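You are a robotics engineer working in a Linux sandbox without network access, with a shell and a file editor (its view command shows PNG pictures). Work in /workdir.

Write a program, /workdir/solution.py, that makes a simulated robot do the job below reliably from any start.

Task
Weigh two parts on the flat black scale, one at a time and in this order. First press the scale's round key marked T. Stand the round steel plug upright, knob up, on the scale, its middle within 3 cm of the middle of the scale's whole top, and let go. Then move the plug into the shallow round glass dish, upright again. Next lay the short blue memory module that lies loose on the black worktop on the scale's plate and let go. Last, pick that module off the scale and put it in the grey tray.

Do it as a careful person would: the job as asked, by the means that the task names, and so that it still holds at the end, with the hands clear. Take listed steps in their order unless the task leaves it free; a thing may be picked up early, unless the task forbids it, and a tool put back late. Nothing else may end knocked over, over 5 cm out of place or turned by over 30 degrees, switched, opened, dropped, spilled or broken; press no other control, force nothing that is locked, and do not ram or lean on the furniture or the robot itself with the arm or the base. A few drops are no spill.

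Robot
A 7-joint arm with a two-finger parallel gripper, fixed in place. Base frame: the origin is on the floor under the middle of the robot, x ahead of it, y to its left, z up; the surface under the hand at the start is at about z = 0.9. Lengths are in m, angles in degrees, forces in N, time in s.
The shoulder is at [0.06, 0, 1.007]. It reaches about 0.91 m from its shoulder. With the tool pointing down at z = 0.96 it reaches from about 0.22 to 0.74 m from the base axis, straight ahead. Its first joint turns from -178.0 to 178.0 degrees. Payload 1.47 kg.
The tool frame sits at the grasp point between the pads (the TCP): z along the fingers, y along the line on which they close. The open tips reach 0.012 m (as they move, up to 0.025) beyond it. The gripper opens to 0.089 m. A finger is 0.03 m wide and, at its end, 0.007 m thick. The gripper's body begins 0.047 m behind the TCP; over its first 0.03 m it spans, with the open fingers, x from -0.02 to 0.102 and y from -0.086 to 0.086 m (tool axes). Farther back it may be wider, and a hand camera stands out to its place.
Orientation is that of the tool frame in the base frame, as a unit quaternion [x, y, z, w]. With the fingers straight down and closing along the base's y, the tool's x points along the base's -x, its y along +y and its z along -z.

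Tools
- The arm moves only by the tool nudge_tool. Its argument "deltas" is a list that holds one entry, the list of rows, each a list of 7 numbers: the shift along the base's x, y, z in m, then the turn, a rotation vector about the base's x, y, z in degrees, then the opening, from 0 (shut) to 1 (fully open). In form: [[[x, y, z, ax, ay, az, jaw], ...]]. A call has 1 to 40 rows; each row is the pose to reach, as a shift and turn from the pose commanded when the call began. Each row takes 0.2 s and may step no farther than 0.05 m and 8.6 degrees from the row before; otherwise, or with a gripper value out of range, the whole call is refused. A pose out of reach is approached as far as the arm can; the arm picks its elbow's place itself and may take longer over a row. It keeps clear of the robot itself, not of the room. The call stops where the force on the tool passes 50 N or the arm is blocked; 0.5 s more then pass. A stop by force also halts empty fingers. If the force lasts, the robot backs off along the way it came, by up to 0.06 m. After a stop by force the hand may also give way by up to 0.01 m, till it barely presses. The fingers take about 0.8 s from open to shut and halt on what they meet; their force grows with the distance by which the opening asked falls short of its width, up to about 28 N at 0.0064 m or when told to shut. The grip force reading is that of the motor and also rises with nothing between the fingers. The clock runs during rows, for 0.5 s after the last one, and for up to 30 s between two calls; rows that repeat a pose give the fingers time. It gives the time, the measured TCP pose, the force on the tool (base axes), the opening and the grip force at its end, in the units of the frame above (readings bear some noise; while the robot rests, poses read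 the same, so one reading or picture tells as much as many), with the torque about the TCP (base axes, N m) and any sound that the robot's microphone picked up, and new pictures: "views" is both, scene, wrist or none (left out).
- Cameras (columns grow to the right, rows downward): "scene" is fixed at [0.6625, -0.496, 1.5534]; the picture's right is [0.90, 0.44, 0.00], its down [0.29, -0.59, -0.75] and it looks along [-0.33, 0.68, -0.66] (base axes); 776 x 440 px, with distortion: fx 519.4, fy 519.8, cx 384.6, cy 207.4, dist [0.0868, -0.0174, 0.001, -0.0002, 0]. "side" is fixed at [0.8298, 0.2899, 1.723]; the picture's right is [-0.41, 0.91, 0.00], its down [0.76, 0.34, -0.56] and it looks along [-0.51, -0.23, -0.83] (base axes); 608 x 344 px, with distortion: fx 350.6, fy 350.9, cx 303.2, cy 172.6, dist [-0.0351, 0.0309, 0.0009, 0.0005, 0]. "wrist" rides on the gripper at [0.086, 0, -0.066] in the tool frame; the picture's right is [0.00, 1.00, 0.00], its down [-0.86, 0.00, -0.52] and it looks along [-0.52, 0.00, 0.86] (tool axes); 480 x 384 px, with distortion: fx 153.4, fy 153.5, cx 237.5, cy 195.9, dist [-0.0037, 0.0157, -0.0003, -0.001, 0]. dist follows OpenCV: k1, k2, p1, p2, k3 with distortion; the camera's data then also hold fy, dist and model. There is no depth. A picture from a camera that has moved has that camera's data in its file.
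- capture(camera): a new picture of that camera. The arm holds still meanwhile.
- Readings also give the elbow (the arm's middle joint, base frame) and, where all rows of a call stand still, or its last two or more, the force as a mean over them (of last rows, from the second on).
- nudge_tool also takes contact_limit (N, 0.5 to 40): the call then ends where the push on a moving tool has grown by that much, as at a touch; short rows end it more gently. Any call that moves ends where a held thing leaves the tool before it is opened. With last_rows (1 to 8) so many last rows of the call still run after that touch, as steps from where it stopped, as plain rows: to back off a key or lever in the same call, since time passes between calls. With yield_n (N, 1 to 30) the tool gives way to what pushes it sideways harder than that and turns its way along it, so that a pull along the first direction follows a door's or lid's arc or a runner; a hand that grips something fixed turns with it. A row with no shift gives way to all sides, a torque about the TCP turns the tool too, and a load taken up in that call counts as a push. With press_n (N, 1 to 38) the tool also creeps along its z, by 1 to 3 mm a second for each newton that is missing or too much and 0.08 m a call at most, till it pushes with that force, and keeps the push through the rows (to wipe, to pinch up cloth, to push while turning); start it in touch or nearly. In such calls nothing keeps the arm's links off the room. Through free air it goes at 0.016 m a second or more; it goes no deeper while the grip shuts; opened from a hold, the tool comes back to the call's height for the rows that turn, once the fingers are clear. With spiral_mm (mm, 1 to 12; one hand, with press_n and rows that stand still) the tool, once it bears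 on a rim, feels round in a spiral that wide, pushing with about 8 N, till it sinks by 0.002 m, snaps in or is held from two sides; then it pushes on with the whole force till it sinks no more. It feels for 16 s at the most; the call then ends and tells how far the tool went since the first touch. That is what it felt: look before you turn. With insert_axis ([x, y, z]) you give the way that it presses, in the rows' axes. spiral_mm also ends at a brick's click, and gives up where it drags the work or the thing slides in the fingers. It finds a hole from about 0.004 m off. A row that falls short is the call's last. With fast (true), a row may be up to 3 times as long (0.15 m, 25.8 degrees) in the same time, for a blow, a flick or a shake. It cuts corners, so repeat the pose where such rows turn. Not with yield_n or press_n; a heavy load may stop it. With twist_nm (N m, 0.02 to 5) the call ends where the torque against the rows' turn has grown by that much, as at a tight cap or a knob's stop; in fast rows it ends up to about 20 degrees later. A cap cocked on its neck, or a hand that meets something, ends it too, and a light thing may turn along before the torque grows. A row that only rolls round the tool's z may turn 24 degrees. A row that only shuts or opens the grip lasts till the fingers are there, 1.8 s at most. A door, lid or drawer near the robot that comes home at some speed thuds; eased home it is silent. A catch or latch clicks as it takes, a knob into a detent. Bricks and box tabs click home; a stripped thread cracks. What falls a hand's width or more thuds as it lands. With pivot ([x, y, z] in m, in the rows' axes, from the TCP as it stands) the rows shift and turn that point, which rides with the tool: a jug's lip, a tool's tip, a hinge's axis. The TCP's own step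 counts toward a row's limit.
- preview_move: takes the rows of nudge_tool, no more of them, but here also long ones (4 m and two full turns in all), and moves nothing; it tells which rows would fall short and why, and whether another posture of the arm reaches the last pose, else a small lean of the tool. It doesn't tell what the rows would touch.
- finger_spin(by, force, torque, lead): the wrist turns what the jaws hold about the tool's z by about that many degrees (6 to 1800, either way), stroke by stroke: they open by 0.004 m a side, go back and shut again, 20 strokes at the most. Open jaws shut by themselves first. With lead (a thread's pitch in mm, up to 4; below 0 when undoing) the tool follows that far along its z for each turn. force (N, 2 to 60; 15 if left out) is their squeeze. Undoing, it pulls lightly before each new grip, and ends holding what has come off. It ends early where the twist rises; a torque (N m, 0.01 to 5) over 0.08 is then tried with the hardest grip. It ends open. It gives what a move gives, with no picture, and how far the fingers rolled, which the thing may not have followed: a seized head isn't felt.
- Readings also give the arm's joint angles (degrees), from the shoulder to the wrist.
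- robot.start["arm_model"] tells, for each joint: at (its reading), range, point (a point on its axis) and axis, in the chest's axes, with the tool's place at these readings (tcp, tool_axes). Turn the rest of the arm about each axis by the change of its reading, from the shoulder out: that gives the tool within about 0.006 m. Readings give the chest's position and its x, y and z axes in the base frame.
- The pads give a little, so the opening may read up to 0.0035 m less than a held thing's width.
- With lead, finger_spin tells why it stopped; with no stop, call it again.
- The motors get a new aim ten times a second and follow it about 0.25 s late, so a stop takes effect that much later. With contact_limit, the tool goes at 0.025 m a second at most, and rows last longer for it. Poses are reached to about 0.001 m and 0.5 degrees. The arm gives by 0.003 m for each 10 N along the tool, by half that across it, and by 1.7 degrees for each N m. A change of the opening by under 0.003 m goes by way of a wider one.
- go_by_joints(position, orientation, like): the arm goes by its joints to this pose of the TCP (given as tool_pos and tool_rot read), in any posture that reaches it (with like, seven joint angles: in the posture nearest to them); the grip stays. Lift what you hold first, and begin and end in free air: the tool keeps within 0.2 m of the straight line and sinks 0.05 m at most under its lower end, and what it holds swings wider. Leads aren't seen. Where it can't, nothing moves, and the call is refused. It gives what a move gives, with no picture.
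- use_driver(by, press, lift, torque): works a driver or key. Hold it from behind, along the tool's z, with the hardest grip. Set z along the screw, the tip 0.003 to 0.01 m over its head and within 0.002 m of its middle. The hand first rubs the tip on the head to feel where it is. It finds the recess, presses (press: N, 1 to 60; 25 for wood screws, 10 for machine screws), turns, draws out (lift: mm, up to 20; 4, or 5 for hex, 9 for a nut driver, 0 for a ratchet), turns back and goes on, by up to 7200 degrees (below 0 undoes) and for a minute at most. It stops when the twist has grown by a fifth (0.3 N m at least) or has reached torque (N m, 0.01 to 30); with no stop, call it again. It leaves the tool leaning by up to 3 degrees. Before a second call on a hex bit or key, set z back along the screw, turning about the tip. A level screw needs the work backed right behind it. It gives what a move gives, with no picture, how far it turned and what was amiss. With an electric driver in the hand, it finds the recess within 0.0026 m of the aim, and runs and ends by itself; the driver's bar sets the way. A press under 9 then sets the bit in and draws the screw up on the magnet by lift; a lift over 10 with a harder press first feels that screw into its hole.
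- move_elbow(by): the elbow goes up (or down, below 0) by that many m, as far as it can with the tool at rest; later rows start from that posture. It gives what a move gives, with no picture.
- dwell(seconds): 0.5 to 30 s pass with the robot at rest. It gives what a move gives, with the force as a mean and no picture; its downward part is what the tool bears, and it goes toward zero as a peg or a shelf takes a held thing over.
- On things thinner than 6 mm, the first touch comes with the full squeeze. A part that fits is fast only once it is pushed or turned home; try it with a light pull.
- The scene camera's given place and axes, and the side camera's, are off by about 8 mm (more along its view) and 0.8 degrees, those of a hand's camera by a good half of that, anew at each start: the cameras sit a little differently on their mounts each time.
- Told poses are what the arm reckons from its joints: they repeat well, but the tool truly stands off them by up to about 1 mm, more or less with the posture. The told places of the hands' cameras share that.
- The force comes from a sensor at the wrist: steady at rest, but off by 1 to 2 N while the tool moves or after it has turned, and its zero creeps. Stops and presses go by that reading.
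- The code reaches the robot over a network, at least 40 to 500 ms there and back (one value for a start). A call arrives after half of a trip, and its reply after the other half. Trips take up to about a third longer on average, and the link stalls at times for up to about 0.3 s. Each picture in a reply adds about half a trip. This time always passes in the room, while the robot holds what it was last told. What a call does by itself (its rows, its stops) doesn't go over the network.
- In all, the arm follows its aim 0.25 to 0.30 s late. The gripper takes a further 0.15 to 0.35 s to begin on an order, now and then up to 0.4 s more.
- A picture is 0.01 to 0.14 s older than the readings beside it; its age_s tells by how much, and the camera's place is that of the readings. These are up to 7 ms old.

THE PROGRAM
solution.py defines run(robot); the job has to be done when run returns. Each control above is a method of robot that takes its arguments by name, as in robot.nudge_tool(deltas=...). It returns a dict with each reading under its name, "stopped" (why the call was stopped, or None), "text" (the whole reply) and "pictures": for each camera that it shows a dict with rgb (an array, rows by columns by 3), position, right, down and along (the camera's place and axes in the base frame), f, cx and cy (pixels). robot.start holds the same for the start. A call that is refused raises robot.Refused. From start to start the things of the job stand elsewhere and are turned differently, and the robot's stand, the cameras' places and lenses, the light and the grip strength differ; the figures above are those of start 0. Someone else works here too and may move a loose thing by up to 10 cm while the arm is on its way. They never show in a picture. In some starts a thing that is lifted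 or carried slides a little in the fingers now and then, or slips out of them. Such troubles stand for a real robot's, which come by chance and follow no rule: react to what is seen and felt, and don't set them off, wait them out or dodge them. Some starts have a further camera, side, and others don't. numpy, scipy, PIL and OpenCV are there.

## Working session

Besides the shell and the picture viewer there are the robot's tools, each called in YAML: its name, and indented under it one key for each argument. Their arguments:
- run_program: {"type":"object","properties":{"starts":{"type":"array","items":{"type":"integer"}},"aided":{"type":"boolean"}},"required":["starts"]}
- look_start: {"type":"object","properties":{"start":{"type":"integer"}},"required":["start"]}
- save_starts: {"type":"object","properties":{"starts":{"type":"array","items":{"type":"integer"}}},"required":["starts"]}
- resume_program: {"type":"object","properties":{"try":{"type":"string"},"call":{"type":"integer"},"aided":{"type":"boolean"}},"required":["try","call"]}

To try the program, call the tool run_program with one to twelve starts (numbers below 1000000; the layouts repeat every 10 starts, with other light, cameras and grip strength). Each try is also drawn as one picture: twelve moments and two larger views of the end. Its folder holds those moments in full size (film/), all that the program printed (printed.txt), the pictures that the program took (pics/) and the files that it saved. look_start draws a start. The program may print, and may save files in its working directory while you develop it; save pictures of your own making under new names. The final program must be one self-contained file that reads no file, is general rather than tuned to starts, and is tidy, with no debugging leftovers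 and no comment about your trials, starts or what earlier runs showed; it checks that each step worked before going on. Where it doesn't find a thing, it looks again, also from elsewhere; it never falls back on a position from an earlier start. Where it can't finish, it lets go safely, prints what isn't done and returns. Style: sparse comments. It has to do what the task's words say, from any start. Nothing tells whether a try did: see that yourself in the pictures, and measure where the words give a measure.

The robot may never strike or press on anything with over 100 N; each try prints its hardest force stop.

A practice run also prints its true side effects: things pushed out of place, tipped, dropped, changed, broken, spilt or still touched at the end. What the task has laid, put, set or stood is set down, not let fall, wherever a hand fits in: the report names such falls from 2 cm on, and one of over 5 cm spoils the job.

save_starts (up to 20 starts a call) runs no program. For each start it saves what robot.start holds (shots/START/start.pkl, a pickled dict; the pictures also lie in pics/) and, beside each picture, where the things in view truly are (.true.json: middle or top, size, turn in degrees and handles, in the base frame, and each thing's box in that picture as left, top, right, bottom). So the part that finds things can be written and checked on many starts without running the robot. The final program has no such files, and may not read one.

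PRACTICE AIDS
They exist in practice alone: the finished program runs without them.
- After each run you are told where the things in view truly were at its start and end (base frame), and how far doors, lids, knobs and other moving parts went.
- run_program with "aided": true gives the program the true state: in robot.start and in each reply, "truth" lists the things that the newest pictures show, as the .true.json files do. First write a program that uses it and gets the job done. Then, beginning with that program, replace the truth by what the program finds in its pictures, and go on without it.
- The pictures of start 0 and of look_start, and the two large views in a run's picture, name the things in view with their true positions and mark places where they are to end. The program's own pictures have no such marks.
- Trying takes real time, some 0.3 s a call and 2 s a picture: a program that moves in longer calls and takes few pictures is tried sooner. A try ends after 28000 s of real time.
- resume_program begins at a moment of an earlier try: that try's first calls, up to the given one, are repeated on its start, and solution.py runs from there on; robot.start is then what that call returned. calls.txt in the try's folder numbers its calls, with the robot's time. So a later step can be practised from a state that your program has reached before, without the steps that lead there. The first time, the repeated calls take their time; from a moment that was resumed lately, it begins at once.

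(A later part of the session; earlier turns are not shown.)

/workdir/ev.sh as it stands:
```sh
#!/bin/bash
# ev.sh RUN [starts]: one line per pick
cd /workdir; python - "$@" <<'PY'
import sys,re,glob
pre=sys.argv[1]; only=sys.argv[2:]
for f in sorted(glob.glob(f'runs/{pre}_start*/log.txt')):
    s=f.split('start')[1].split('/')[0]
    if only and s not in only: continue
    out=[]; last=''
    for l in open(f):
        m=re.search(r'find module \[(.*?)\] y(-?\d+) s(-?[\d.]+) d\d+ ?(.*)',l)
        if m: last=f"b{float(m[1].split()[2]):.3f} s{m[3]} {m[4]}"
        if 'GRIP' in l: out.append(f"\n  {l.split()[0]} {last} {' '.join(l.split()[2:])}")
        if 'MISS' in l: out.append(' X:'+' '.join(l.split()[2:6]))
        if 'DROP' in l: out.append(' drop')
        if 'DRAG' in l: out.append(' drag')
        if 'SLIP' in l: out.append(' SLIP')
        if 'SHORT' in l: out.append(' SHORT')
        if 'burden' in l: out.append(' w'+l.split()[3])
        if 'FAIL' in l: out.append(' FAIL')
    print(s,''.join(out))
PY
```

run_program:
  starts: [0,3,4,5,6,7,9,10,13,14]
  aided: true

```text
start 0: the program ran to its end; ended at 781 s after 365 calls; force stops 0; side effects: none; picture: runs/023_start0/film.png
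truly, at the start (base frame, m): bench scale tare button middle [0.579, -0.135, 0.919], slid to -0.0 (shut 0.0, open 0.002); plug middle [0.38, 0.026, 0.913], turned -108.0 degrees; bench scale pan top [0.614, -0.023, 0.918], turned -45.0 degrees; glass dish middle [0.362, 0.291, 0.907], turned 13.0 degrees; laptop memory module middle [0.596, 0.233, 0.905], turned 117.0 degrees; laptop tray middle [0.476, 0.162, 0.916], turned 146.0 degrees; white vent plug middle [0.46, 0.53, 1.014], turned -45.0 degrees; white vent plug middle [0.502, 0.5, 1.034], turned -45.0 degrees; blue ported cap middle [0.513, 0.501, 0.976], turned -45.0 degrees; blue ported cap middle [0.469, 0.54, 0.966], turned -45.0 degrees; memory module middle [0.422, 0.48, 0.933], turned -71.0 degrees; bluish PTFE tubing middle [0.523, 0.547, 1.047]; memory module middle [0.394, 0.495, 0.919], turned -71.0 degrees; memory module middle [0.407, 0.491, 0.919], turned -71.0 degrees; memory module middle [0.432, 0.485, 0.92], turned -71.0 degrees; slotted board rack middle [0.418, 0.493, 0.915], turned -71.0 degrees
truly, at the end (base frame, m): bench scale tare button middle [0.579, -0.135, 0.919], slid to -0.0 (shut 0.0, open 0.002); plug middle [0.38, 0.026, 0.913], turned -108.0 degrees; bench scale pan top [0.614, -0.023, 0.918], turned -45.0 degrees; glass dish middle [0.362, 0.291, 0.907], turned 13.0 degrees; laptop memory module middle [0.504, 0.114, 0.92], turned 149.0 degrees; laptop tray middle [0.464, 0.167, 0.916], turned 148.0 degrees; laptop memory module middle [0.505, 0.164, 0.905], turned 155.0 degrees; memory module middle [0.591, 0.254, 0.902], turned -54.0 degrees; memory module middle [0.599, 0.297, 0.901], turned -54.0 degrees; bench scale middle [0.601, -0.035, 0.909], turned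 -45.0 degrees; thick silicone tubing middle [0.688, 0.308, 0.969]; thin PTFE tubing middle [0.572, 0.393, 0.972]; thick silicone tubing middle [0.631, 0.386, 0.937]; white tube clamp middle [0.72, 0.339, 0.988], turned to -0.0 degrees (shut 0.0, open 60.0); flow cell middle [0.527, 0.418, 0.943], turned -67.0 degrees; thick silicone tubing middle [0.761, 0.294, 1.023]
truly, parts that move: bench scale tare button slides from 0 (shut) to 2 (open) mm: -0 at the start, -0 to -0 on the way, -0 at the end; white tube clamp turns from 0 (shut) to 60 (open) degrees: -0 at the start, -0 to -0 on the way, -0 at the end; tube clamp catch slides from 0 (shut) to 5 (open) mm: -0 at the start, -0 to -0 on the way, -0 at the end; pump power switch turns from -14 (shut) to 14 (open) degrees: 14 at the start, 14 to 14 on the way, 14 at the end

start 3: the program ran to its end; ended at 324 s after 151 calls; force stops 0; side effects: none; picture: runs/023_start3/film.png
truly, at the start (base frame, m): bench scale tare button middle [0.65, -0.064, 0.919], slid to -0.0 (shut 0.0, open 0.002); plug middle [0.501, 0.059, 0.913], turned -129.0 degrees; bench scale pan top [0.684, 0.048, 0.918], turned -45.0 degrees; glass dish middle [0.334, 0.26, 0.907], turned -64.0 degrees; laptop memory module middle [0.666, 0.304, 0.905], turned 117.0 degrees; laptop tray middle [0.516, 0.219, 0.916], turned -45.0 degrees; laptop memory module middle [0.478, 0.231, 0.905], turned -38.0 degrees; bench scale middle [0.672, 0.036, 0.909], turned -45.0 degrees
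truly, at the end (base frame, m): bench scale tare button middle [0.65, -0.064, 0.919], slid to -0.0 (shut 0.0, open 0.002); plug middle [0.501, 0.059, 0.913], turned -129.0 degrees; bench scale pan top [0.684, 0.048, 0.918], turned -45.0 degrees; glass dish middle [0.334, 0.26, 0.907], turned -64.0 degrees; laptop memory module middle [0.541, 0.191, 0.906], turned 134.0 degrees; laptop tray middle [0.516, 0.22, 0.916], turned -45.0 degrees; laptop memory module middle [0.477, 0.232, 0.905], turned -38.0 degrees; memory module middle [0.662, 0.325, 0.902], turned -54.0 degrees; memory module middle [0.669, 0.368, 0.901], turned -54.0 degrees; thin PTFE tubing middle [0.642, 0.464, 0.972]; flow cell middle [0.598, 0.489, 0.943], turned -66.0 degrees; luer socket middle [0.676, 0.474, 1.048], turned -38.0 degrees; luer collar middle [0.678, 0.479, 1.056], turned -38.0 degrees; thick silicone tubing middle [0.758, 0.379, 0.969]; bench scale middle [0.672, 0.036, 0.909], turned -45.0 degrees; luer collar middle [0.711, 0.465, 1.007], turned -49.0 degrees
truly, parts that move: bench scale tare button slides from 0 (shut) to 2 (open) mm: -0 at the start, -0 to -0 on the way, -0 at the end; white tube clamp turns from 0 (shut) to 60 (open) degrees: -0 at the start, -0 to -0 on the way, -0 at the end; tube clamp catch slides from 0 (shut) to 5 (open) mm: -0 at the start, -0 to -0 on the way, -0 at the end
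SLIP [0.5992 0.1385 0.9666]

start 4: the program ran to its end; ended at 341 s after 153 calls; force stops 0; side effects: none; picture: runs/023_start4/film.png
truly, at the start (base frame, m): bench scale tare button middle [0.615, -0.17, 0.919], slid to -0.0 (shut 0.0, open 0.002); plug middle [0.418, -0.019, 0.913], turned 57.0 degrees; bench scale pan top [0.649, -0.058, 0.918], turned -45.0 degrees; glass dish middle [0.268, 0.231, 0.907], turned -164.0 degrees; laptop memory module middle [0.631, 0.198, 0.905], turned 117.0 degrees; laptop tray middle [0.496, 0.127, 0.916], turned -26.0 degrees; laptop memory module middle [0.455, 0.126, 0.905], turned -19.0 degrees; memory module middle [0.63, 0.221, 0.902], turned -54.0 degrees; luer collar middle [0.647, 0.372, 1.136], turned -46.0 degrees; memory module middle [0.634, 0.262, 0.901], turned -54.0 degrees; flow cell middle [0.563, 0.383, 0.943], turned -66.0 degrees; bench scale middle [0.636, -0.07, 0.909], turned -45.0 degrees; thick silicone tubing middle [0.638, 0.39, 1.087]; memory module middle [0.458, 0.445, 0.933], turned -71.0 degrees; white vent plug middle [0.537, 0.464, 1.034], turned -45.0 degrees; thin PTFE tubing middle [0.717, 0.337, 1.154]
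truly, at the end (base frame, m): bench scale tare button middle [0.615, -0.17, 0.919], slid to -0.0 (shut 0.0, open 0.002); plug middle [0.418, -0.019, 0.913], turned 57.0 degrees; bench scale pan top [0.649, -0.058, 0.918], turned -45.0 degrees; glass dish middle [0.268, 0.231, 0.907], turned -164.0 degrees; laptop memory module middle [0.53, 0.108, 0.906], turned 154.0 degrees; laptop tray middle [0.496, 0.127, 0.916], turned -26.0 degrees; laptop memory module middle [0.455, 0.126, 0.905], turned -19.0 degrees; memory module middle [0.626, 0.219, 0.901], turned -54.0 degrees; memory module middle [0.634, 0.262, 0.901], turned -54.0 degrees; flow cell middle [0.563, 0.383, 0.943], turned -66.0 degrees; thick silicone tubing middle [0.723, 0.273, 0.969]; luer collar middle [0.676, 0.359, 1.007], turned -49.0 degrees; luer socket middle [0.68, 0.36, 1.016], turned -49.0 degrees; thick silicone tubing middle [0.638, 0.39, 1.087]; thick silicone tubing middle [0.666, 0.351, 0.937]; luer collar middle [0.647, 0.372, 1.136], turned -46.0 degrees
truly, parts that move: bench scale tare button slides from 0 (shut) to 2 (open) mm: -0 at the start, -0 to -0 on the way, -0 at the end; white tube clamp turns from 0 (shut) to 60 (open) degrees: -0 at the start, -0 to -0 on the way, -0 at the end; tube clamp catch slides from 0 (shut) to 5 (open) mm: -0 at the start, -0 to -0 on the way, -0 at the end; run key slides from 0 (shut) to 2 (open) mm: -0 at the start, -0 to -0 on the way, -0 at the end; pump power switch turns from -14 (shut) to 14 (open) degrees: 14 at the start, 14 to 14 on the way, 14 at the end

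start 5: the program ran to its end; ended at 253 s after 116 calls; force stops 0; side effects: laptop memory module was let fall 4 cm into its place; picture: runs/023_start5/film.png
truly, at the start (base frame, m): bench scale tare button middle [0.579, -0.135, 0.919], slid to -0.0 (shut 0.0, open 0.002); plug middle [0.344, 0.025, 0.913], turned -91.0 degrees; bench scale pan top [0.614, -0.022, 0.918], turned -45.0 degrees; glass dish middle [0.237, 0.269, 0.907], turned 66.0 degrees; laptop memory module middle [0.596, 0.233, 0.905], turned 117.0 degrees; laptop tray middle [0.466, 0.142, 0.916], turned 107.0 degrees; bench scale middle [0.601, -0.035, 0.909], turned -45.0 degrees; laptop memory module middle [0.494, 0.114, 0.905], turned 114.0 degrees; pump plug middle [0.802, -0.155, 1.07], turned -45.0 degrees
truly, at the end (base frame, m): bench scale tare button middle [0.579, -0.135, 0.919], slid to -0.0 (shut 0.0, open 0.002); plug middle [0.344, 0.025, 0.913], turned -91.0 degrees; bench scale pan top [0.614, -0.022, 0.918], turned -45.0 degrees; glass dish middle [0.237, 0.269, 0.907], turned 66.0 degrees; laptop memory module middle [0.483, 0.09, 0.908], turned -15.0 degrees; laptop tray middle [0.466, 0.142, 0.916], turned 107.0 degrees; laptop memory module middle [0.494, 0.114, 0.905], turned 114.0 degrees; memory module middle [0.593, 0.256, 0.902], turned -52.0 degrees; bench scale middle [0.601, -0.035, 0.909], turned -45.0 degrees; memory module middle [0.6, 0.298, 0.901], turned -53.0 degrees; thick silicone tubing middle [0.688, 0.308, 0.969]; thin PTFE tubing middle [0.572, 0.393, 0.972]; luer socket middle [0.605, 0.404, 1.048], turned -38.0 degrees; flow cell middle [0.527, 0.418, 0.943], turned -66.0 degrees; thick silicone tubing middle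 [0.631, 0.386, 0.937]; luer collar middle [0.607, 0.409, 1.056], turned -38.0 degrees
truly, parts that move: bench scale tare button slides from 0 (shut) to 2 (open) mm: -0 at the start, -0 to -0 on the way, -0 at the end; white tube clamp turns from 0 (shut) to 60 (open) degrees: -0 at the start, -0 to -0 on the way, -0 at the end; tube clamp catch slides from 0 (shut) to 5 (open) mm: -0 at the start, -0 to -0 on the way, -0 at the end; pump power switch turns from -14 (shut) to 14 (open) degrees: 14 at the start, 14 to 14 on the way, 14 at the end

start 6: the program ran to its end; ended at 409 s after 179 calls; force stops 0; side effects: none; picture: runs/023_start6/film.png
truly, at the start (base frame, m): bench scale tare button middle [0.65, -0.064, 0.919], slid to -0.0 (shut 0.0, open 0.002); plug middle [0.429, 0.079, 0.913], turned 143.0 degrees; bench scale pan top [0.684, 0.048, 0.918], turned -45.0 degrees; glass dish middle [0.291, 0.235, 0.907], turned -8.0 degrees; laptop memory module middle [0.667, 0.303, 0.905], turned 117.0 degrees; laptop tray middle [0.516, 0.219, 0.916], turned -45.0 degrees; laptop memory module middle [0.478, 0.231, 0.905], turned -38.0 degrees; white vent plug middle [0.573, 0.57, 1.034], turned -45.0 degrees; memory module middle [0.493, 0.551, 0.933], turned -71.0 degrees; white vent plug middle [0.53, 0.601, 1.014], turned -45.0 degrees; bluish PTFE tubing middle [0.533, 0.625, 1.057]; memory module middle [0.465, 0.566, 0.919], turned -71.0 degrees; memory module middle [0.478, 0.562, 0.919], turned -71.0 degrees; thick silicone tubing middle [0.673, 0.496, 1.087]; blue ported cap middle [0.583, 0.571, 0.976], turned -45.0 degrees; flow cell middle [0.598, 0.489, 0.943], turned -67.0 degrees
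truly, at the end (base frame, m): bench scale tare button middle [0.65, -0.065, 0.919], slid to -0.0 (shut 0.0, open 0.002); plug middle [0.429, 0.079, 0.913], turned 143.0 degrees; bench scale pan top [0.685, 0.047, 0.918], turned -45.0 degrees; glass dish middle [0.291, 0.235, 0.907], turned -8.0 degrees; laptop memory module middle [0.541, 0.192, 0.906], turned 135.0 degrees; laptop tray middle [0.516, 0.219, 0.916], turned -45.0 degrees; laptop memory module middle [0.478, 0.231, 0.905], turned -38.0 degrees; memory module middle [0.662, 0.325, 0.902], turned -54.0 degrees; memory module middle [0.669, 0.367, 0.901], turned -54.0 degrees; thin PTFE tubing middle [0.643, 0.464, 0.972]; flow cell middle [0.598, 0.489, 0.943], turned -67.0 degrees; luer socket middle [0.676, 0.474, 1.048], turned -39.0 degrees; luer collar middle [0.678, 0.479, 1.056], turned -39.0 degrees; thick silicone tubing middle [0.758, 0.379, 0.969]; bench scale middle [0.672, 0.035, 0.909], turned -45.0 degrees; luer collar middle [0.712, 0.465, 1.007], turned -49.0 degrees
truly, parts that move: bench scale tare button slides from 0 (shut) to 2 (open) mm: -0 at the start, -0 to -0 on the way, -0 at the end; white tube clamp turns from 0 (shut) to 60 (open) degrees: -0 at the start, -0 to -0 on the way, -0 at the end; tube clamp catch slides from 0 (shut) to 5 (open) mm: -0 at the start, -0 to -0 on the way, -0 at the end; max key slides from 0 (shut) to 2 (open) mm: -0 at the start, -0 to -0 on the way, -0 at the end; reverse key slides from 0 (shut) to 2 (open) mm: -0 at the start, -0 to -0 on the way, -0 at the end; pump power switch turns from -14 (shut) to 14 (open) degrees: 14 at the start, 14 to 14 on the way, 14 at the end

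start 7: the program ran to its end; ended at 348 s after 155 calls; force stops 0; side effects: none; picture: runs/023_start7/film.png
truly, at the start (base frame, m): bench scale tare button middle [0.614, -0.029, 0.919], slid to -0.0 (shut 0.0, open 0.002); plug middle [0.27, 0.231, 0.913], turned 132.0 degrees; bench scale pan top [0.649, 0.084, 0.918], turned -45.0 degrees; glass dish middle [0.389, 0.401, 0.907], turned 145.0 degrees; laptop memory module middle [0.631, 0.339, 0.905], turned 117.0 degrees; laptop tray middle [0.481, 0.255, 0.916], turned -45.0 degrees; laptop memory module middle [0.442, 0.267, 0.905], turned -38.0 degrees; memory module middle [0.458, 0.586, 0.933], turned -71.0 degrees; memory module middle [0.429, 0.601, 0.919], turned -71.0 degrees; memory module middle [0.442, 0.597, 0.919], turned -71.0 degrees; memory module middle [0.467, 0.591, 0.92], turned -71.0 degrees; flow cell middle [0.563, 0.524, 0.943], turned -66.0 degrees; slotted board rack middle [0.453, 0.6, 0.915], turned -71.0 degrees; white vent plug middle [0.537, 0.606, 1.034], turned -45.0 degrees; white vent plug middle [0.495, 0.636, 1.014], turned -45.0 degrees; bluish PTFE tubing middle [0.497, 0.66, 1.057]
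truly, at the end (base frame, m): bench scale tare button middle [0.614, -0.029, 0.919], slid to -0.0 (shut 0.0, open 0.002); plug middle [0.27, 0.231, 0.913], turned 132.0 degrees; bench scale pan top [0.649, 0.084, 0.918], turned -45.0 degrees; glass dish middle [0.389, 0.401, 0.907], turned 145.0 degrees; laptop memory module middle [0.506, 0.233, 0.906], turned 134.0 degrees; laptop tray middle [0.473, 0.264, 0.916], turned -47.0 degrees; laptop memory module middle [0.435, 0.276, 0.905], turned -39.0 degrees; memory module middle [0.626, 0.36, 0.902], turned -55.0 degrees; memory module middle [0.634, 0.403, 0.901], turned -54.0 degrees; thin PTFE tubing middle [0.607, 0.499, 0.972]; flow cell middle [0.563, 0.524, 0.943], turned -66.0 degrees; luer socket middle [0.64, 0.51, 1.048], turned -38.0 degrees; luer collar middle [0.642, 0.515, 1.056], turned -38.0 degrees; thick silicone tubing middle [0.723, 0.414, 0.969]; luer collar middle [0.676, 0.5, 1.007], turned -49.0 degrees; thick silicone tubing middle [0.638, 0.531, 1.087]
truly, parts that move: bench scale tare button slides from 0 (shut) to 2 (open) mm: -0 at the start, -0 to -0 on the way, -0 at the end; white tube clamp turns from 0 (shut) to 60 (open) degrees: -0 at the start, -0 to -0 on the way, -0 at the end; pump rotor turns from 0 (shut) to 360 (open) degrees: -0 at the start, -0 to -0 on the way, -0 at the end; tube clamp catch slides from 0 (shut) to 5 (open) mm: -0 at the start, -0 to -0 on the way, -0 at the end

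start 9: the program ran to its end; ended at 518 s after 231 calls; force stops 0; side effects: none; picture: runs/023_start9/film.png
truly, at the start (base frame, m): bench scale tare button middle [0.579, -0.135, 0.919], slid to -0.0 (shut 0.0, open 0.002); plug middle [0.338, 0.03, 0.913], turned 30.0 degrees; bench scale pan top [0.614, -0.022, 0.918], turned -45.0 degrees; glass dish middle [0.137, 0.232, 0.907], turned 40.0 degrees; laptop memory module middle [0.596, 0.233, 0.905], turned 117.0 degrees; laptop tray middle [0.445, 0.149, 0.916], turned -45.0 degrees; laptop memory module middle [0.407, 0.161, 0.905], turned -38.0 degrees; bench scale middle [0.601, -0.035, 0.909], turned -45.0 degrees; memory module middle [0.594, 0.256, 0.902], turned -54.0 degrees; pump plug middle [0.802, -0.155, 1.07], turned -45.0 degrees
truly, at the end (base frame, m): bench scale tare button middle [0.579, -0.135, 0.919], slid to -0.0 (shut 0.0, open 0.002); plug middle [0.338, 0.03, 0.913], turned 30.0 degrees; bench scale pan top [0.614, -0.022, 0.918], turned -45.0 degrees; glass dish middle [0.137, 0.232, 0.907], turned 40.0 degrees; laptop memory module middle [0.466, 0.126, 0.906], turned 136.0 degrees; laptop tray middle [0.436, 0.157, 0.916], turned -44.0 degrees; laptop memory module middle [0.397, 0.168, 0.905], turned -37.0 degrees; memory module middle [0.591, 0.254, 0.901], turned -54.0 degrees; memory module middle [0.599, 0.297, 0.901], turned -54.0 degrees; thin PTFE tubing middle [0.572, 0.393, 0.972]; flow cell middle [0.527, 0.418, 0.943], turned -66.0 degrees; luer collar middle [0.607, 0.409, 1.056], turned -38.0 degrees; thick silicone tubing middle [0.688, 0.308, 0.969]; luer collar middle [0.641, 0.394, 1.007], turned -49.0 degrees; thick silicone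 tubing middle [0.603, 0.425, 1.087]; luer socket middle [0.644, 0.395, 1.016], turned -49.0 degrees
truly, parts that move: bench scale tare button slides from 0 (shut) to 2 (open) mm: -0 at the start, -0 to -0 on the way, -0 at the end; white tube clamp turns from 0 (shut) to 60 (open) degrees: -0 at the start, -0 to -0 on the way, -0 at the end; pump rotor turns from 0 (shut) to 360 (open) degrees: -0 at the start, -0 to -0 on the way, -0 at the end; tube clamp catch slides from 0 (shut) to 5 (open) mm: -0 at the start, -0 to -0 on the way, -0 at the end
SLIP [ 0.6124 -0.0111  0.9666]
SLIP [0.4966 0.1001 0.9672]

start 10: the program ran to its end; ended at 414 s after 199 calls; force stops 0; side effects: laptop memory module was let fall 3 cm into its place; picture: runs/023_start10/film.png
truly, at the start (base frame, m): bench scale tare button middle [0.579, -0.135, 0.919], slid to -0.0 (shut 0.0, open 0.002); plug middle [0.38, 0.026, 0.913], turned -108.0 degrees; bench scale pan top [0.614, -0.022, 0.918], turned -45.0 degrees; glass dish middle [0.362, 0.291, 0.907], turned 13.0 degrees; laptop memory module middle [0.596, 0.233, 0.905], turned 117.0 degrees; laptop tray middle [0.476, 0.162, 0.916], turned 146.0 degrees; bench scale middle [0.601, -0.035, 0.909], turned -45.0 degrees; pump plug middle [0.802, -0.155, 1.07], turned -45.0 degrees; laptop memory module middle [0.516, 0.158, 0.905], turned 153.0 degrees
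truly, at the end (base frame, m): plug middle [0.38, 0.026, 0.913], turned -108.0 degrees; bench scale pan top [0.614, -0.022, 0.918], turned -45.0 degrees; glass dish middle [0.362, 0.291, 0.907], turned 13.0 degrees; laptop memory module middle [0.499, 0.178, 0.908], turned 108.0 degrees; laptop tray middle [0.476, 0.162, 0.916], turned 146.0 degrees; laptop memory module middle [0.516, 0.158, 0.905], turned 153.0 degrees; memory module middle [0.591, 0.254, 0.902], turned -54.0 degrees; memory module middle [0.599, 0.297, 0.901], turned -54.0 degrees; flow cell middle [0.527, 0.418, 0.943], turned -66.0 degrees; thick silicone tubing middle [0.688, 0.308, 0.969]; luer collar middle [0.641, 0.394, 1.007], turned -49.0 degrees; thick silicone tubing middle [0.631, 0.386, 0.937]; luer socket middle [0.644, 0.395, 1.016], turned -49.0 degrees; thick silicone tubing middle [0.603, 0.425, 1.087]; luer collar middle [0.612, 0.407, 1.136], turned -46.0 degrees; luer socket middle [0.614, 0.406, 1.145], turned -46.0 degrees
truly, parts that move: bench scale tare button slides from 0 (shut) to 2 (open) mm: -0 at the start, -0 to -0 on the way, -0 at the end; white tube clamp turns from 0 (shut) to 60 (open) degrees: -0 at the start, -0 to -0 on the way, -0 at the end; pump rotor turns from 0 (shut) to 360 (open) degrees: -0 at the start, -0 to -0 on the way, -0 at the end; tube clamp catch slides from 0 (shut) to 5 (open) mm: -0 at the start, -0 to -0 on the way, -0 at the end
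SLIP [0.5553 0.0549 0.966 ]
SLIP [0.4863 0.1771 0.9669]

start 13: the program ran to its end; ended at 312 s after 148 calls; force stops 0; side effects: laptop memory module was let fall 4 cm into its place; picture: runs/023_start13/film.png
truly, at the start (base frame, m): bench scale tare button middle [0.65, -0.064, 0.919], slid to -0.0 (shut 0.0, open 0.002); plug middle [0.501, 0.059, 0.913], turned -129.0 degrees; bench scale pan top [0.684, 0.048, 0.918], turned -45.0 degrees; glass dish middle [0.334, 0.26, 0.907], turned -64.0 degrees; laptop memory module middle [0.666, 0.304, 0.905], turned 117.0 degrees; laptop tray middle [0.516, 0.219, 0.916], turned -45.0 degrees; laptop memory module middle [0.478, 0.231, 0.905], turned -38.0 degrees
truly, at the end (base frame, m): bench scale tare button middle [0.65, -0.064, 0.919], slid to -0.0 (shut 0.0, open 0.002); plug middle [0.501, 0.059, 0.913], turned -129.0 degrees; bench scale pan top [0.684, 0.048, 0.918], turned -45.0 degrees; glass dish middle [0.334, 0.26, 0.907], turned -64.0 degrees; laptop memory module middle [0.531, 0.231, 0.906], turned 112.0 degrees; laptop tray middle [0.516, 0.219, 0.916], turned -45.0 degrees; laptop memory module middle [0.478, 0.231, 0.905], turned -38.0 degrees; memory module middle [0.662, 0.325, 0.901], turned -54.0 degrees; memory module middle [0.669, 0.368, 0.901], turned -54.0 degrees; thin PTFE tubing middle [0.642, 0.464, 0.972]; flow cell middle [0.598, 0.489, 0.943], turned -66.0 degrees; thick silicone tubing middle [0.758, 0.379, 0.969]; thick silicone tubing middle [0.701, 0.457, 0.937]; luer collar middle [0.711, 0.465, 1.007], turned -49.0 degrees; luer socket middle [0.715, 0.466, 1.016], turned -49.0 degrees; thick silicone tubing middle [0.673, 0.496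, 1.087]
truly, parts that move: bench scale tare button slides from 0 (shut) to 2 (open) mm: -0 at the start, -0 to -0 on the way, -0 at the end; white tube clamp turns from 0 (shut) to 60 (open) degrees: -0 at the start, -0 to -0 on the way, -0 at the end; tube clamp catch slides from 0 (shut) to 5 (open) mm: -0 at the start, -0 to -0 on the way, -0 at the end; reverse key slides from 0 (shut) to 2 (open) mm: -0 at the start, -0 to -0 on the way, -0 at the end
SLIP [0.5284 0.2293 0.967 ]

start 14: the program ran to its end; ended at 324 s after 154 calls; force stops 0; side effects: none; picture: runs/023_start14/film.png
truly, at the start (base frame, m): bench scale tare button middle [0.615, -0.17, 0.919], slid to -0.0 (shut 0.0, open 0.002); plug middle [0.418, -0.019, 0.913], turned 57.0 degrees; bench scale pan top [0.649, -0.058, 0.918], turned -45.0 degrees; glass dish middle [0.268, 0.231, 0.907], turned -164.0 degrees; laptop memory module middle [0.631, 0.198, 0.905], turned 117.0 degrees; laptop tray middle [0.496, 0.127, 0.916], turned -26.0 degrees; laptop memory module middle [0.455, 0.126, 0.905], turned -19.0 degrees; bench scale middle [0.636, -0.07, 0.909], turned -45.0 degrees; memory module middle [0.63, 0.221, 0.902], turned -54.0 degrees
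truly, at the end (base frame, m): bench scale tare button middle [0.615, -0.17, 0.919], slid to -0.0 (shut 0.0, open 0.002); plug middle [0.418, -0.019, 0.913], turned 57.0 degrees; bench scale pan top [0.649, -0.058, 0.918], turned -45.0 degrees; glass dish middle [0.268, 0.231, 0.907], turned -164.0 degrees; laptop memory module middle [0.529, 0.107, 0.906], turned 154.0 degrees; laptop tray middle [0.496, 0.127, 0.916], turned -26.0 degrees; laptop memory module middle [0.455, 0.126, 0.905], turned -19.0 degrees; memory module middle [0.626, 0.219, 0.901], turned -54.0 degrees; memory module middle [0.634, 0.262, 0.901], turned -54.0 degrees; flow cell middle [0.563, 0.383, 0.943], turned -66.0 degrees; thick silicone tubing middle [0.723, 0.273, 0.969]; luer collar middle [0.676, 0.359, 1.007], turned -49.0 degrees; thick silicone tubing middle [0.638, 0.39, 1.087]; thick silicone tubing middle [0.666, 0.351, 0.937]; luer collar middle [0.647, 0.372, 1.136], turned -46.0 degrees; luer socket middle [0.65, 0.371, 1.145], turned -46.0 degrees
truly, parts that move: bench scale tare button slides from 0 (shut) to 2 (open) mm: -0 at the start, -0 to -0 on the way, -0 at the end; white tube clamp turns from 0 (shut) to 60 (open) degrees: -0 at the start, -0 to -0 on the way, -0 at the end; tube clamp catch slides from 0 (shut) to 5 (open) mm: -0 at the start, -0 to -0 on the way, -0 at the end; run key slides from 0 (shut) to 2 (open) mm: -0 at the start, -0 to -0 on the way, -0 at the end; pump power switch turns from -14 (shut) to 14 (open) degrees: 14 at the start, 14 to 14 on the way, 14 at the end
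SLIP [0.5618 0.0418 0.9668]
```

```bash
cd /workdir; ./ev.sh 023; tail -22 runs/023_start0/log.txt | cut -c1-150
```

```text
0 
  [58] b0.902 s0.53 err 0.7 z0.905 t2 sides 0 0 116 w-0.1 drop
  [109] b0.910 s0.54 err 0.6 z0.913 t19 sides 0 0.014 100 X:there was no room
  [146] b0.910 s0.54 err 0.1 z0.913 t19 ends 78 0 178 X:there was no room drag
  [208] b0.910 s0.54 err 0.8 z0.913 t19 sides 0 0 100 X:there was no room
  [244] b0.910 s0.56 err 1.2 z0.913 t18 ends 66 0 166 X:there was no room drag
  [307] b0.910 s0.51 err 0.6 z0.913 t19 sides 0 -0.014 100 X:there was no room
  [344] b0.910 s0.53 err 0.8 z0.913 t18 ends 90 0 190 X:there was no room drag
  [409] b0.910 s0.54 err 0.8 z0.913 t18 sides 0 -0.026 100 X:there was no room
  [447] b0.910 s0.53 err 0.5 z0.913 t18 ends 90 -0.007 190 X:there was no room drag
  [510] b0.910 s0.55 err 0.5 z0.913 t18 ends 90 0.007 190 X:there was no room drag
  [573] b0.910 s0.58 err 0.8 z0.913 t18 sides 0 0.026 100 X:there was no room
  [611] b0.910 s0.57 err 0.8 z0.913 t18 ends 90 0 190 X:there was no room drag
  [676] b0.910 s0.58 err 0.1 z0.912 t16 sides 0 0 105 w0.1
  [738] b0.918 s0.67 err 1.5 z0.920 t0 sides 0 0 77 w0.2 drop
10 
  [53] b0.902 s0.52 err 0.0 z0.905 t2 sides 0 0 116 w-0.1 drop
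  [101] b0.902 s0.58 err 1.4 z0.905 t6 ends -90 0 350 w-0.4
  [178] b0.918 s0.68 err 0.7 z0.920 t0 sides 0 0 169 w-0.1 drop
  [224] b0.918 s0.64 err 0.4 z0.920 t0 sides 0 0 121 w-0.7
  [277] b0.918 s0.66 err 0.2 z0.920 t0 sides 0 0 78 w0.2 SLIP
  [319] b0.918 s0.66 err 1.2 z0.920 t0 sides 0 0 136 w0.6
  [373] b0.918 s0.67 err 1.1 z0.920 t0 sides 0 0 78 w0.7 SLIP
13 
  [59] b0.902 s0.48 err 0.7 z0.905 t2 sides 0 0 116 w0.1 drop
  [109] b0.902 s0.57 err 0.6 z0.905 t6 sides 0 0 81 w0.6
  [169] b0.918 s0.59 err 1.0 z0.920 t0 sides 0 0 85 w0.1 drop
  [215] b0.918 s0.60 err 0.7 z0.920 t0 sides 0 0 143 w0.1
  [270] b0.918 s0.61 err 0.5 z0.920 t0 sides 0 0 85 w0.0 SLIP
14 
  [53] b0.902 s0.51 err 1.4 z0.905 t2 sides 0 0 116 w-0.4 drop
  [103] b0.902 s0.54 err 1.0 z0.902 t0 ends -90 0 316 w0.2
  [173] b0.918 s0.67 err 1.0 z0.920 t0 sides 0 0 165 w-0.1 SLIP
  [217] b0.926 s0.58 err 1.9 z0.928 t13 sides 0 -0.014 120 w-0.5
  [270] b0.918 s0.67 err 0.7 z0.920 t0 sides 0 0 75 w0.5
3 
  [57] b0.902 s0.52 err 1.1 z0.905 t2 sides 0 0 116 w0.2 drop
  [108] b0.902 s0.60 err 0.9 z0.904 t3 sides 0 0.026 75 w0.3
  [168] b0.918 s0.64 err 1.6 z0.920 t0 sides 0 0 84 w-0.1 SLIP
  [213] b0.910 s0.51 err 2.1 z0.911 t17 sides 0 0 134 w-0.1
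  [269] b0.918 s0.65 err 0.9 z0.920 t0 sides 0 0 84 w0.5
4 
  [58] b0.902 s0.53 err 0.7 z0.905 t2 sides 0 0 117 w-0.1 drop
  [107] b0.902 s0.58 err 1.1 z0.902 t0 ends -90 0.007 308 w0.4
  [177] b0.918 s0.67 err 1.0 z0.920 t0 sides 0 0 164 w0.1 drop
  [224] b0.926 s0.59 err 1.0 z0.928 t14 sides 0 -0.014 168 w-0.4
  [284] b0.918 s0.64 err 0.7 z0.920 t0 sides 0 0 75 w-0.2
5 
  [55] b0.902 s0.54 err 0.5 z0.905 t2 sides 0 0 116 w-1.6 drop
  [103] b0.902 s0.67 err 0.4 z0.905 t7 sides 0 0 115 X:the fingers did not
  [145] b0.902 s0.70 err 0.9 z0.904 t6 ends 90 0 208 w-0.2
  [209] b0.918 s0.68 err 0.6 z0.920 t0 sides 0 0 170 w0.1 drop
6 
  [61] b0.902 s0.52 err 2.1 z0.905 t2 sides 0 0 116 w-0.8 drop
  [113] b0.902 s0.59 err 1.5 z0.905 t7 sides 0 0 92 w1.2 w1.1 X:it was caught on
  [179] b0.902 s0.59 err 1.4 z0.905 t6 sides 0 0 92 w0.3
  [241] b0.918 s0.66 err 1.6 z0.920 t0 sides 0 0 84 w0.4 drop
  [289] b0.910 s0.41 err 3.1 z0.919 t31 sides 0 0 139 w-0.1
  [351] b0.918 s0.67 err 1.8 z0.920 t0 sides 0 0 84 w1.0
7 
  [60] b0.902 s0.52 err 0.0 z0.905 t2 sides 0 0 116 w0.4 drop
  [114] b0.902 s0.56 err 0.5 z0.902 t0 sides 0 0.026 55 w0.5
  [179] b0.918 s0.67 err 0.5 z0.920 t0 sides 0 0 88 w-0.2 drop
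  [227] b0.902 s0.42 err 4.2 z0.918 t29 sides 0 0 129 w2.3 w0.2
  [290] b0.918 s0.67 err 0.1 z0.920 t0 sides 0 0 88 w0.3
9 
  [60] b0.902 s0.53 err 0.5 z0.905 t2 sides 0 0 116 w0.0 drop
  [113] b0.902 s0.59 err 0.5 z0.905 t1 sides 0 0 113 w0.1 SLIP
  [167] b0.918 s0.66 err 0.4 z0.920 t0 sides 0 0 84 w0.2
  [228] b0.918 s0.66 err 0.9 z0.920 t0 sides 0 0 78 w-0.3 drop
  [279] b0.918 s0.66 err 0.4 z0.920 t0 sides 0 0 160 w0.2
  [340] b0.918 s0.65 err 0.5 z0.920 t0 sides 0 0 78 w-0.2 SLIP
  [391] b0.902 s0.36 err 0.6 z0.902 t0 sides 0 0.014 140 w2.6 w0.4
  [458] b0.918 s0.65 err 0.3 z0.920 t0 sides 0 0 78 w0.1
[676]   find module [0.583 0.105 0.91 ] y105 s0.58 d5 err 0.1 z0.912 t16
[676]   GRIP sides 0 0 105
[689]     stop stopped in row 34: the force [0.5786, 0.1032, 0.9284, 105.3447, -0.0564, 9.9152] tips [0.899  0.9067]
[696]     stop stopped in row 11: the force [0.5872, 0.1058, 0.9282, 105.3387, -0.0128, -9.8244] tips [0.9065 0.8988]
[703]     grasp 0.0301
[706]     burden module 0.1 base 0.2
[715]     stop stopped in row 19: the force [0.6131, -0.0216, 0.943, 77.9097, -0.144, -0.1781] tips [0.9172 0.9171]
[724]   find module [ 0.613 -0.022  0.918] y77 s0.63 d1 err 1.5 z0.920 t0
[726]   find scale [ 0.54  -0.095  0.9  ] y45 s0.58 d0 err 1.6
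[726] STEP store_module
[730]   find tray [0.468 0.169 0.9  ] y149 s0.68 d1 err 4.5
[733]   find module [ 0.613 -0.022  0.918] y77 s0.65 d0 err 1.5 z0.920 t0
[738]   find module [ 0.613 -0.022  0.918] y77 s0.67 d0 err 1.5 z0.920 t0
[738]   GRIP sides 0 0 77
[747]     stop stopped in row 18: the force [0.6089, -0.0207, 0.9462, 76.3817, 0.0446, 9.8918] tips [0.9168 0.9246]
[754]     stop stopped in row 11: the force [0.6172, -0.0226, 0.946, 76.789, -0.1172, -9.568] tips [0.9242 0.9167]
[760]     stop stopped in row 16: the force [0.6132, -0.0217, 0.9424, 76.7648, -0.0338, -0.4117] tips [0.9172 0.9169]
[762]     grasp 0.0301
[764]     burden module 0.2 base 0.1
[772] DROP [  0.516   0.115   0.967 150.258   0.     -3.822]
[779]   find tray [0.468 0.169 0.9  ] y149 s0.67 d0 err 4.5
[780]   find module [0.504 0.117 0.903] y338 s0.43 d12 err 2.7 z0.920 t25
```

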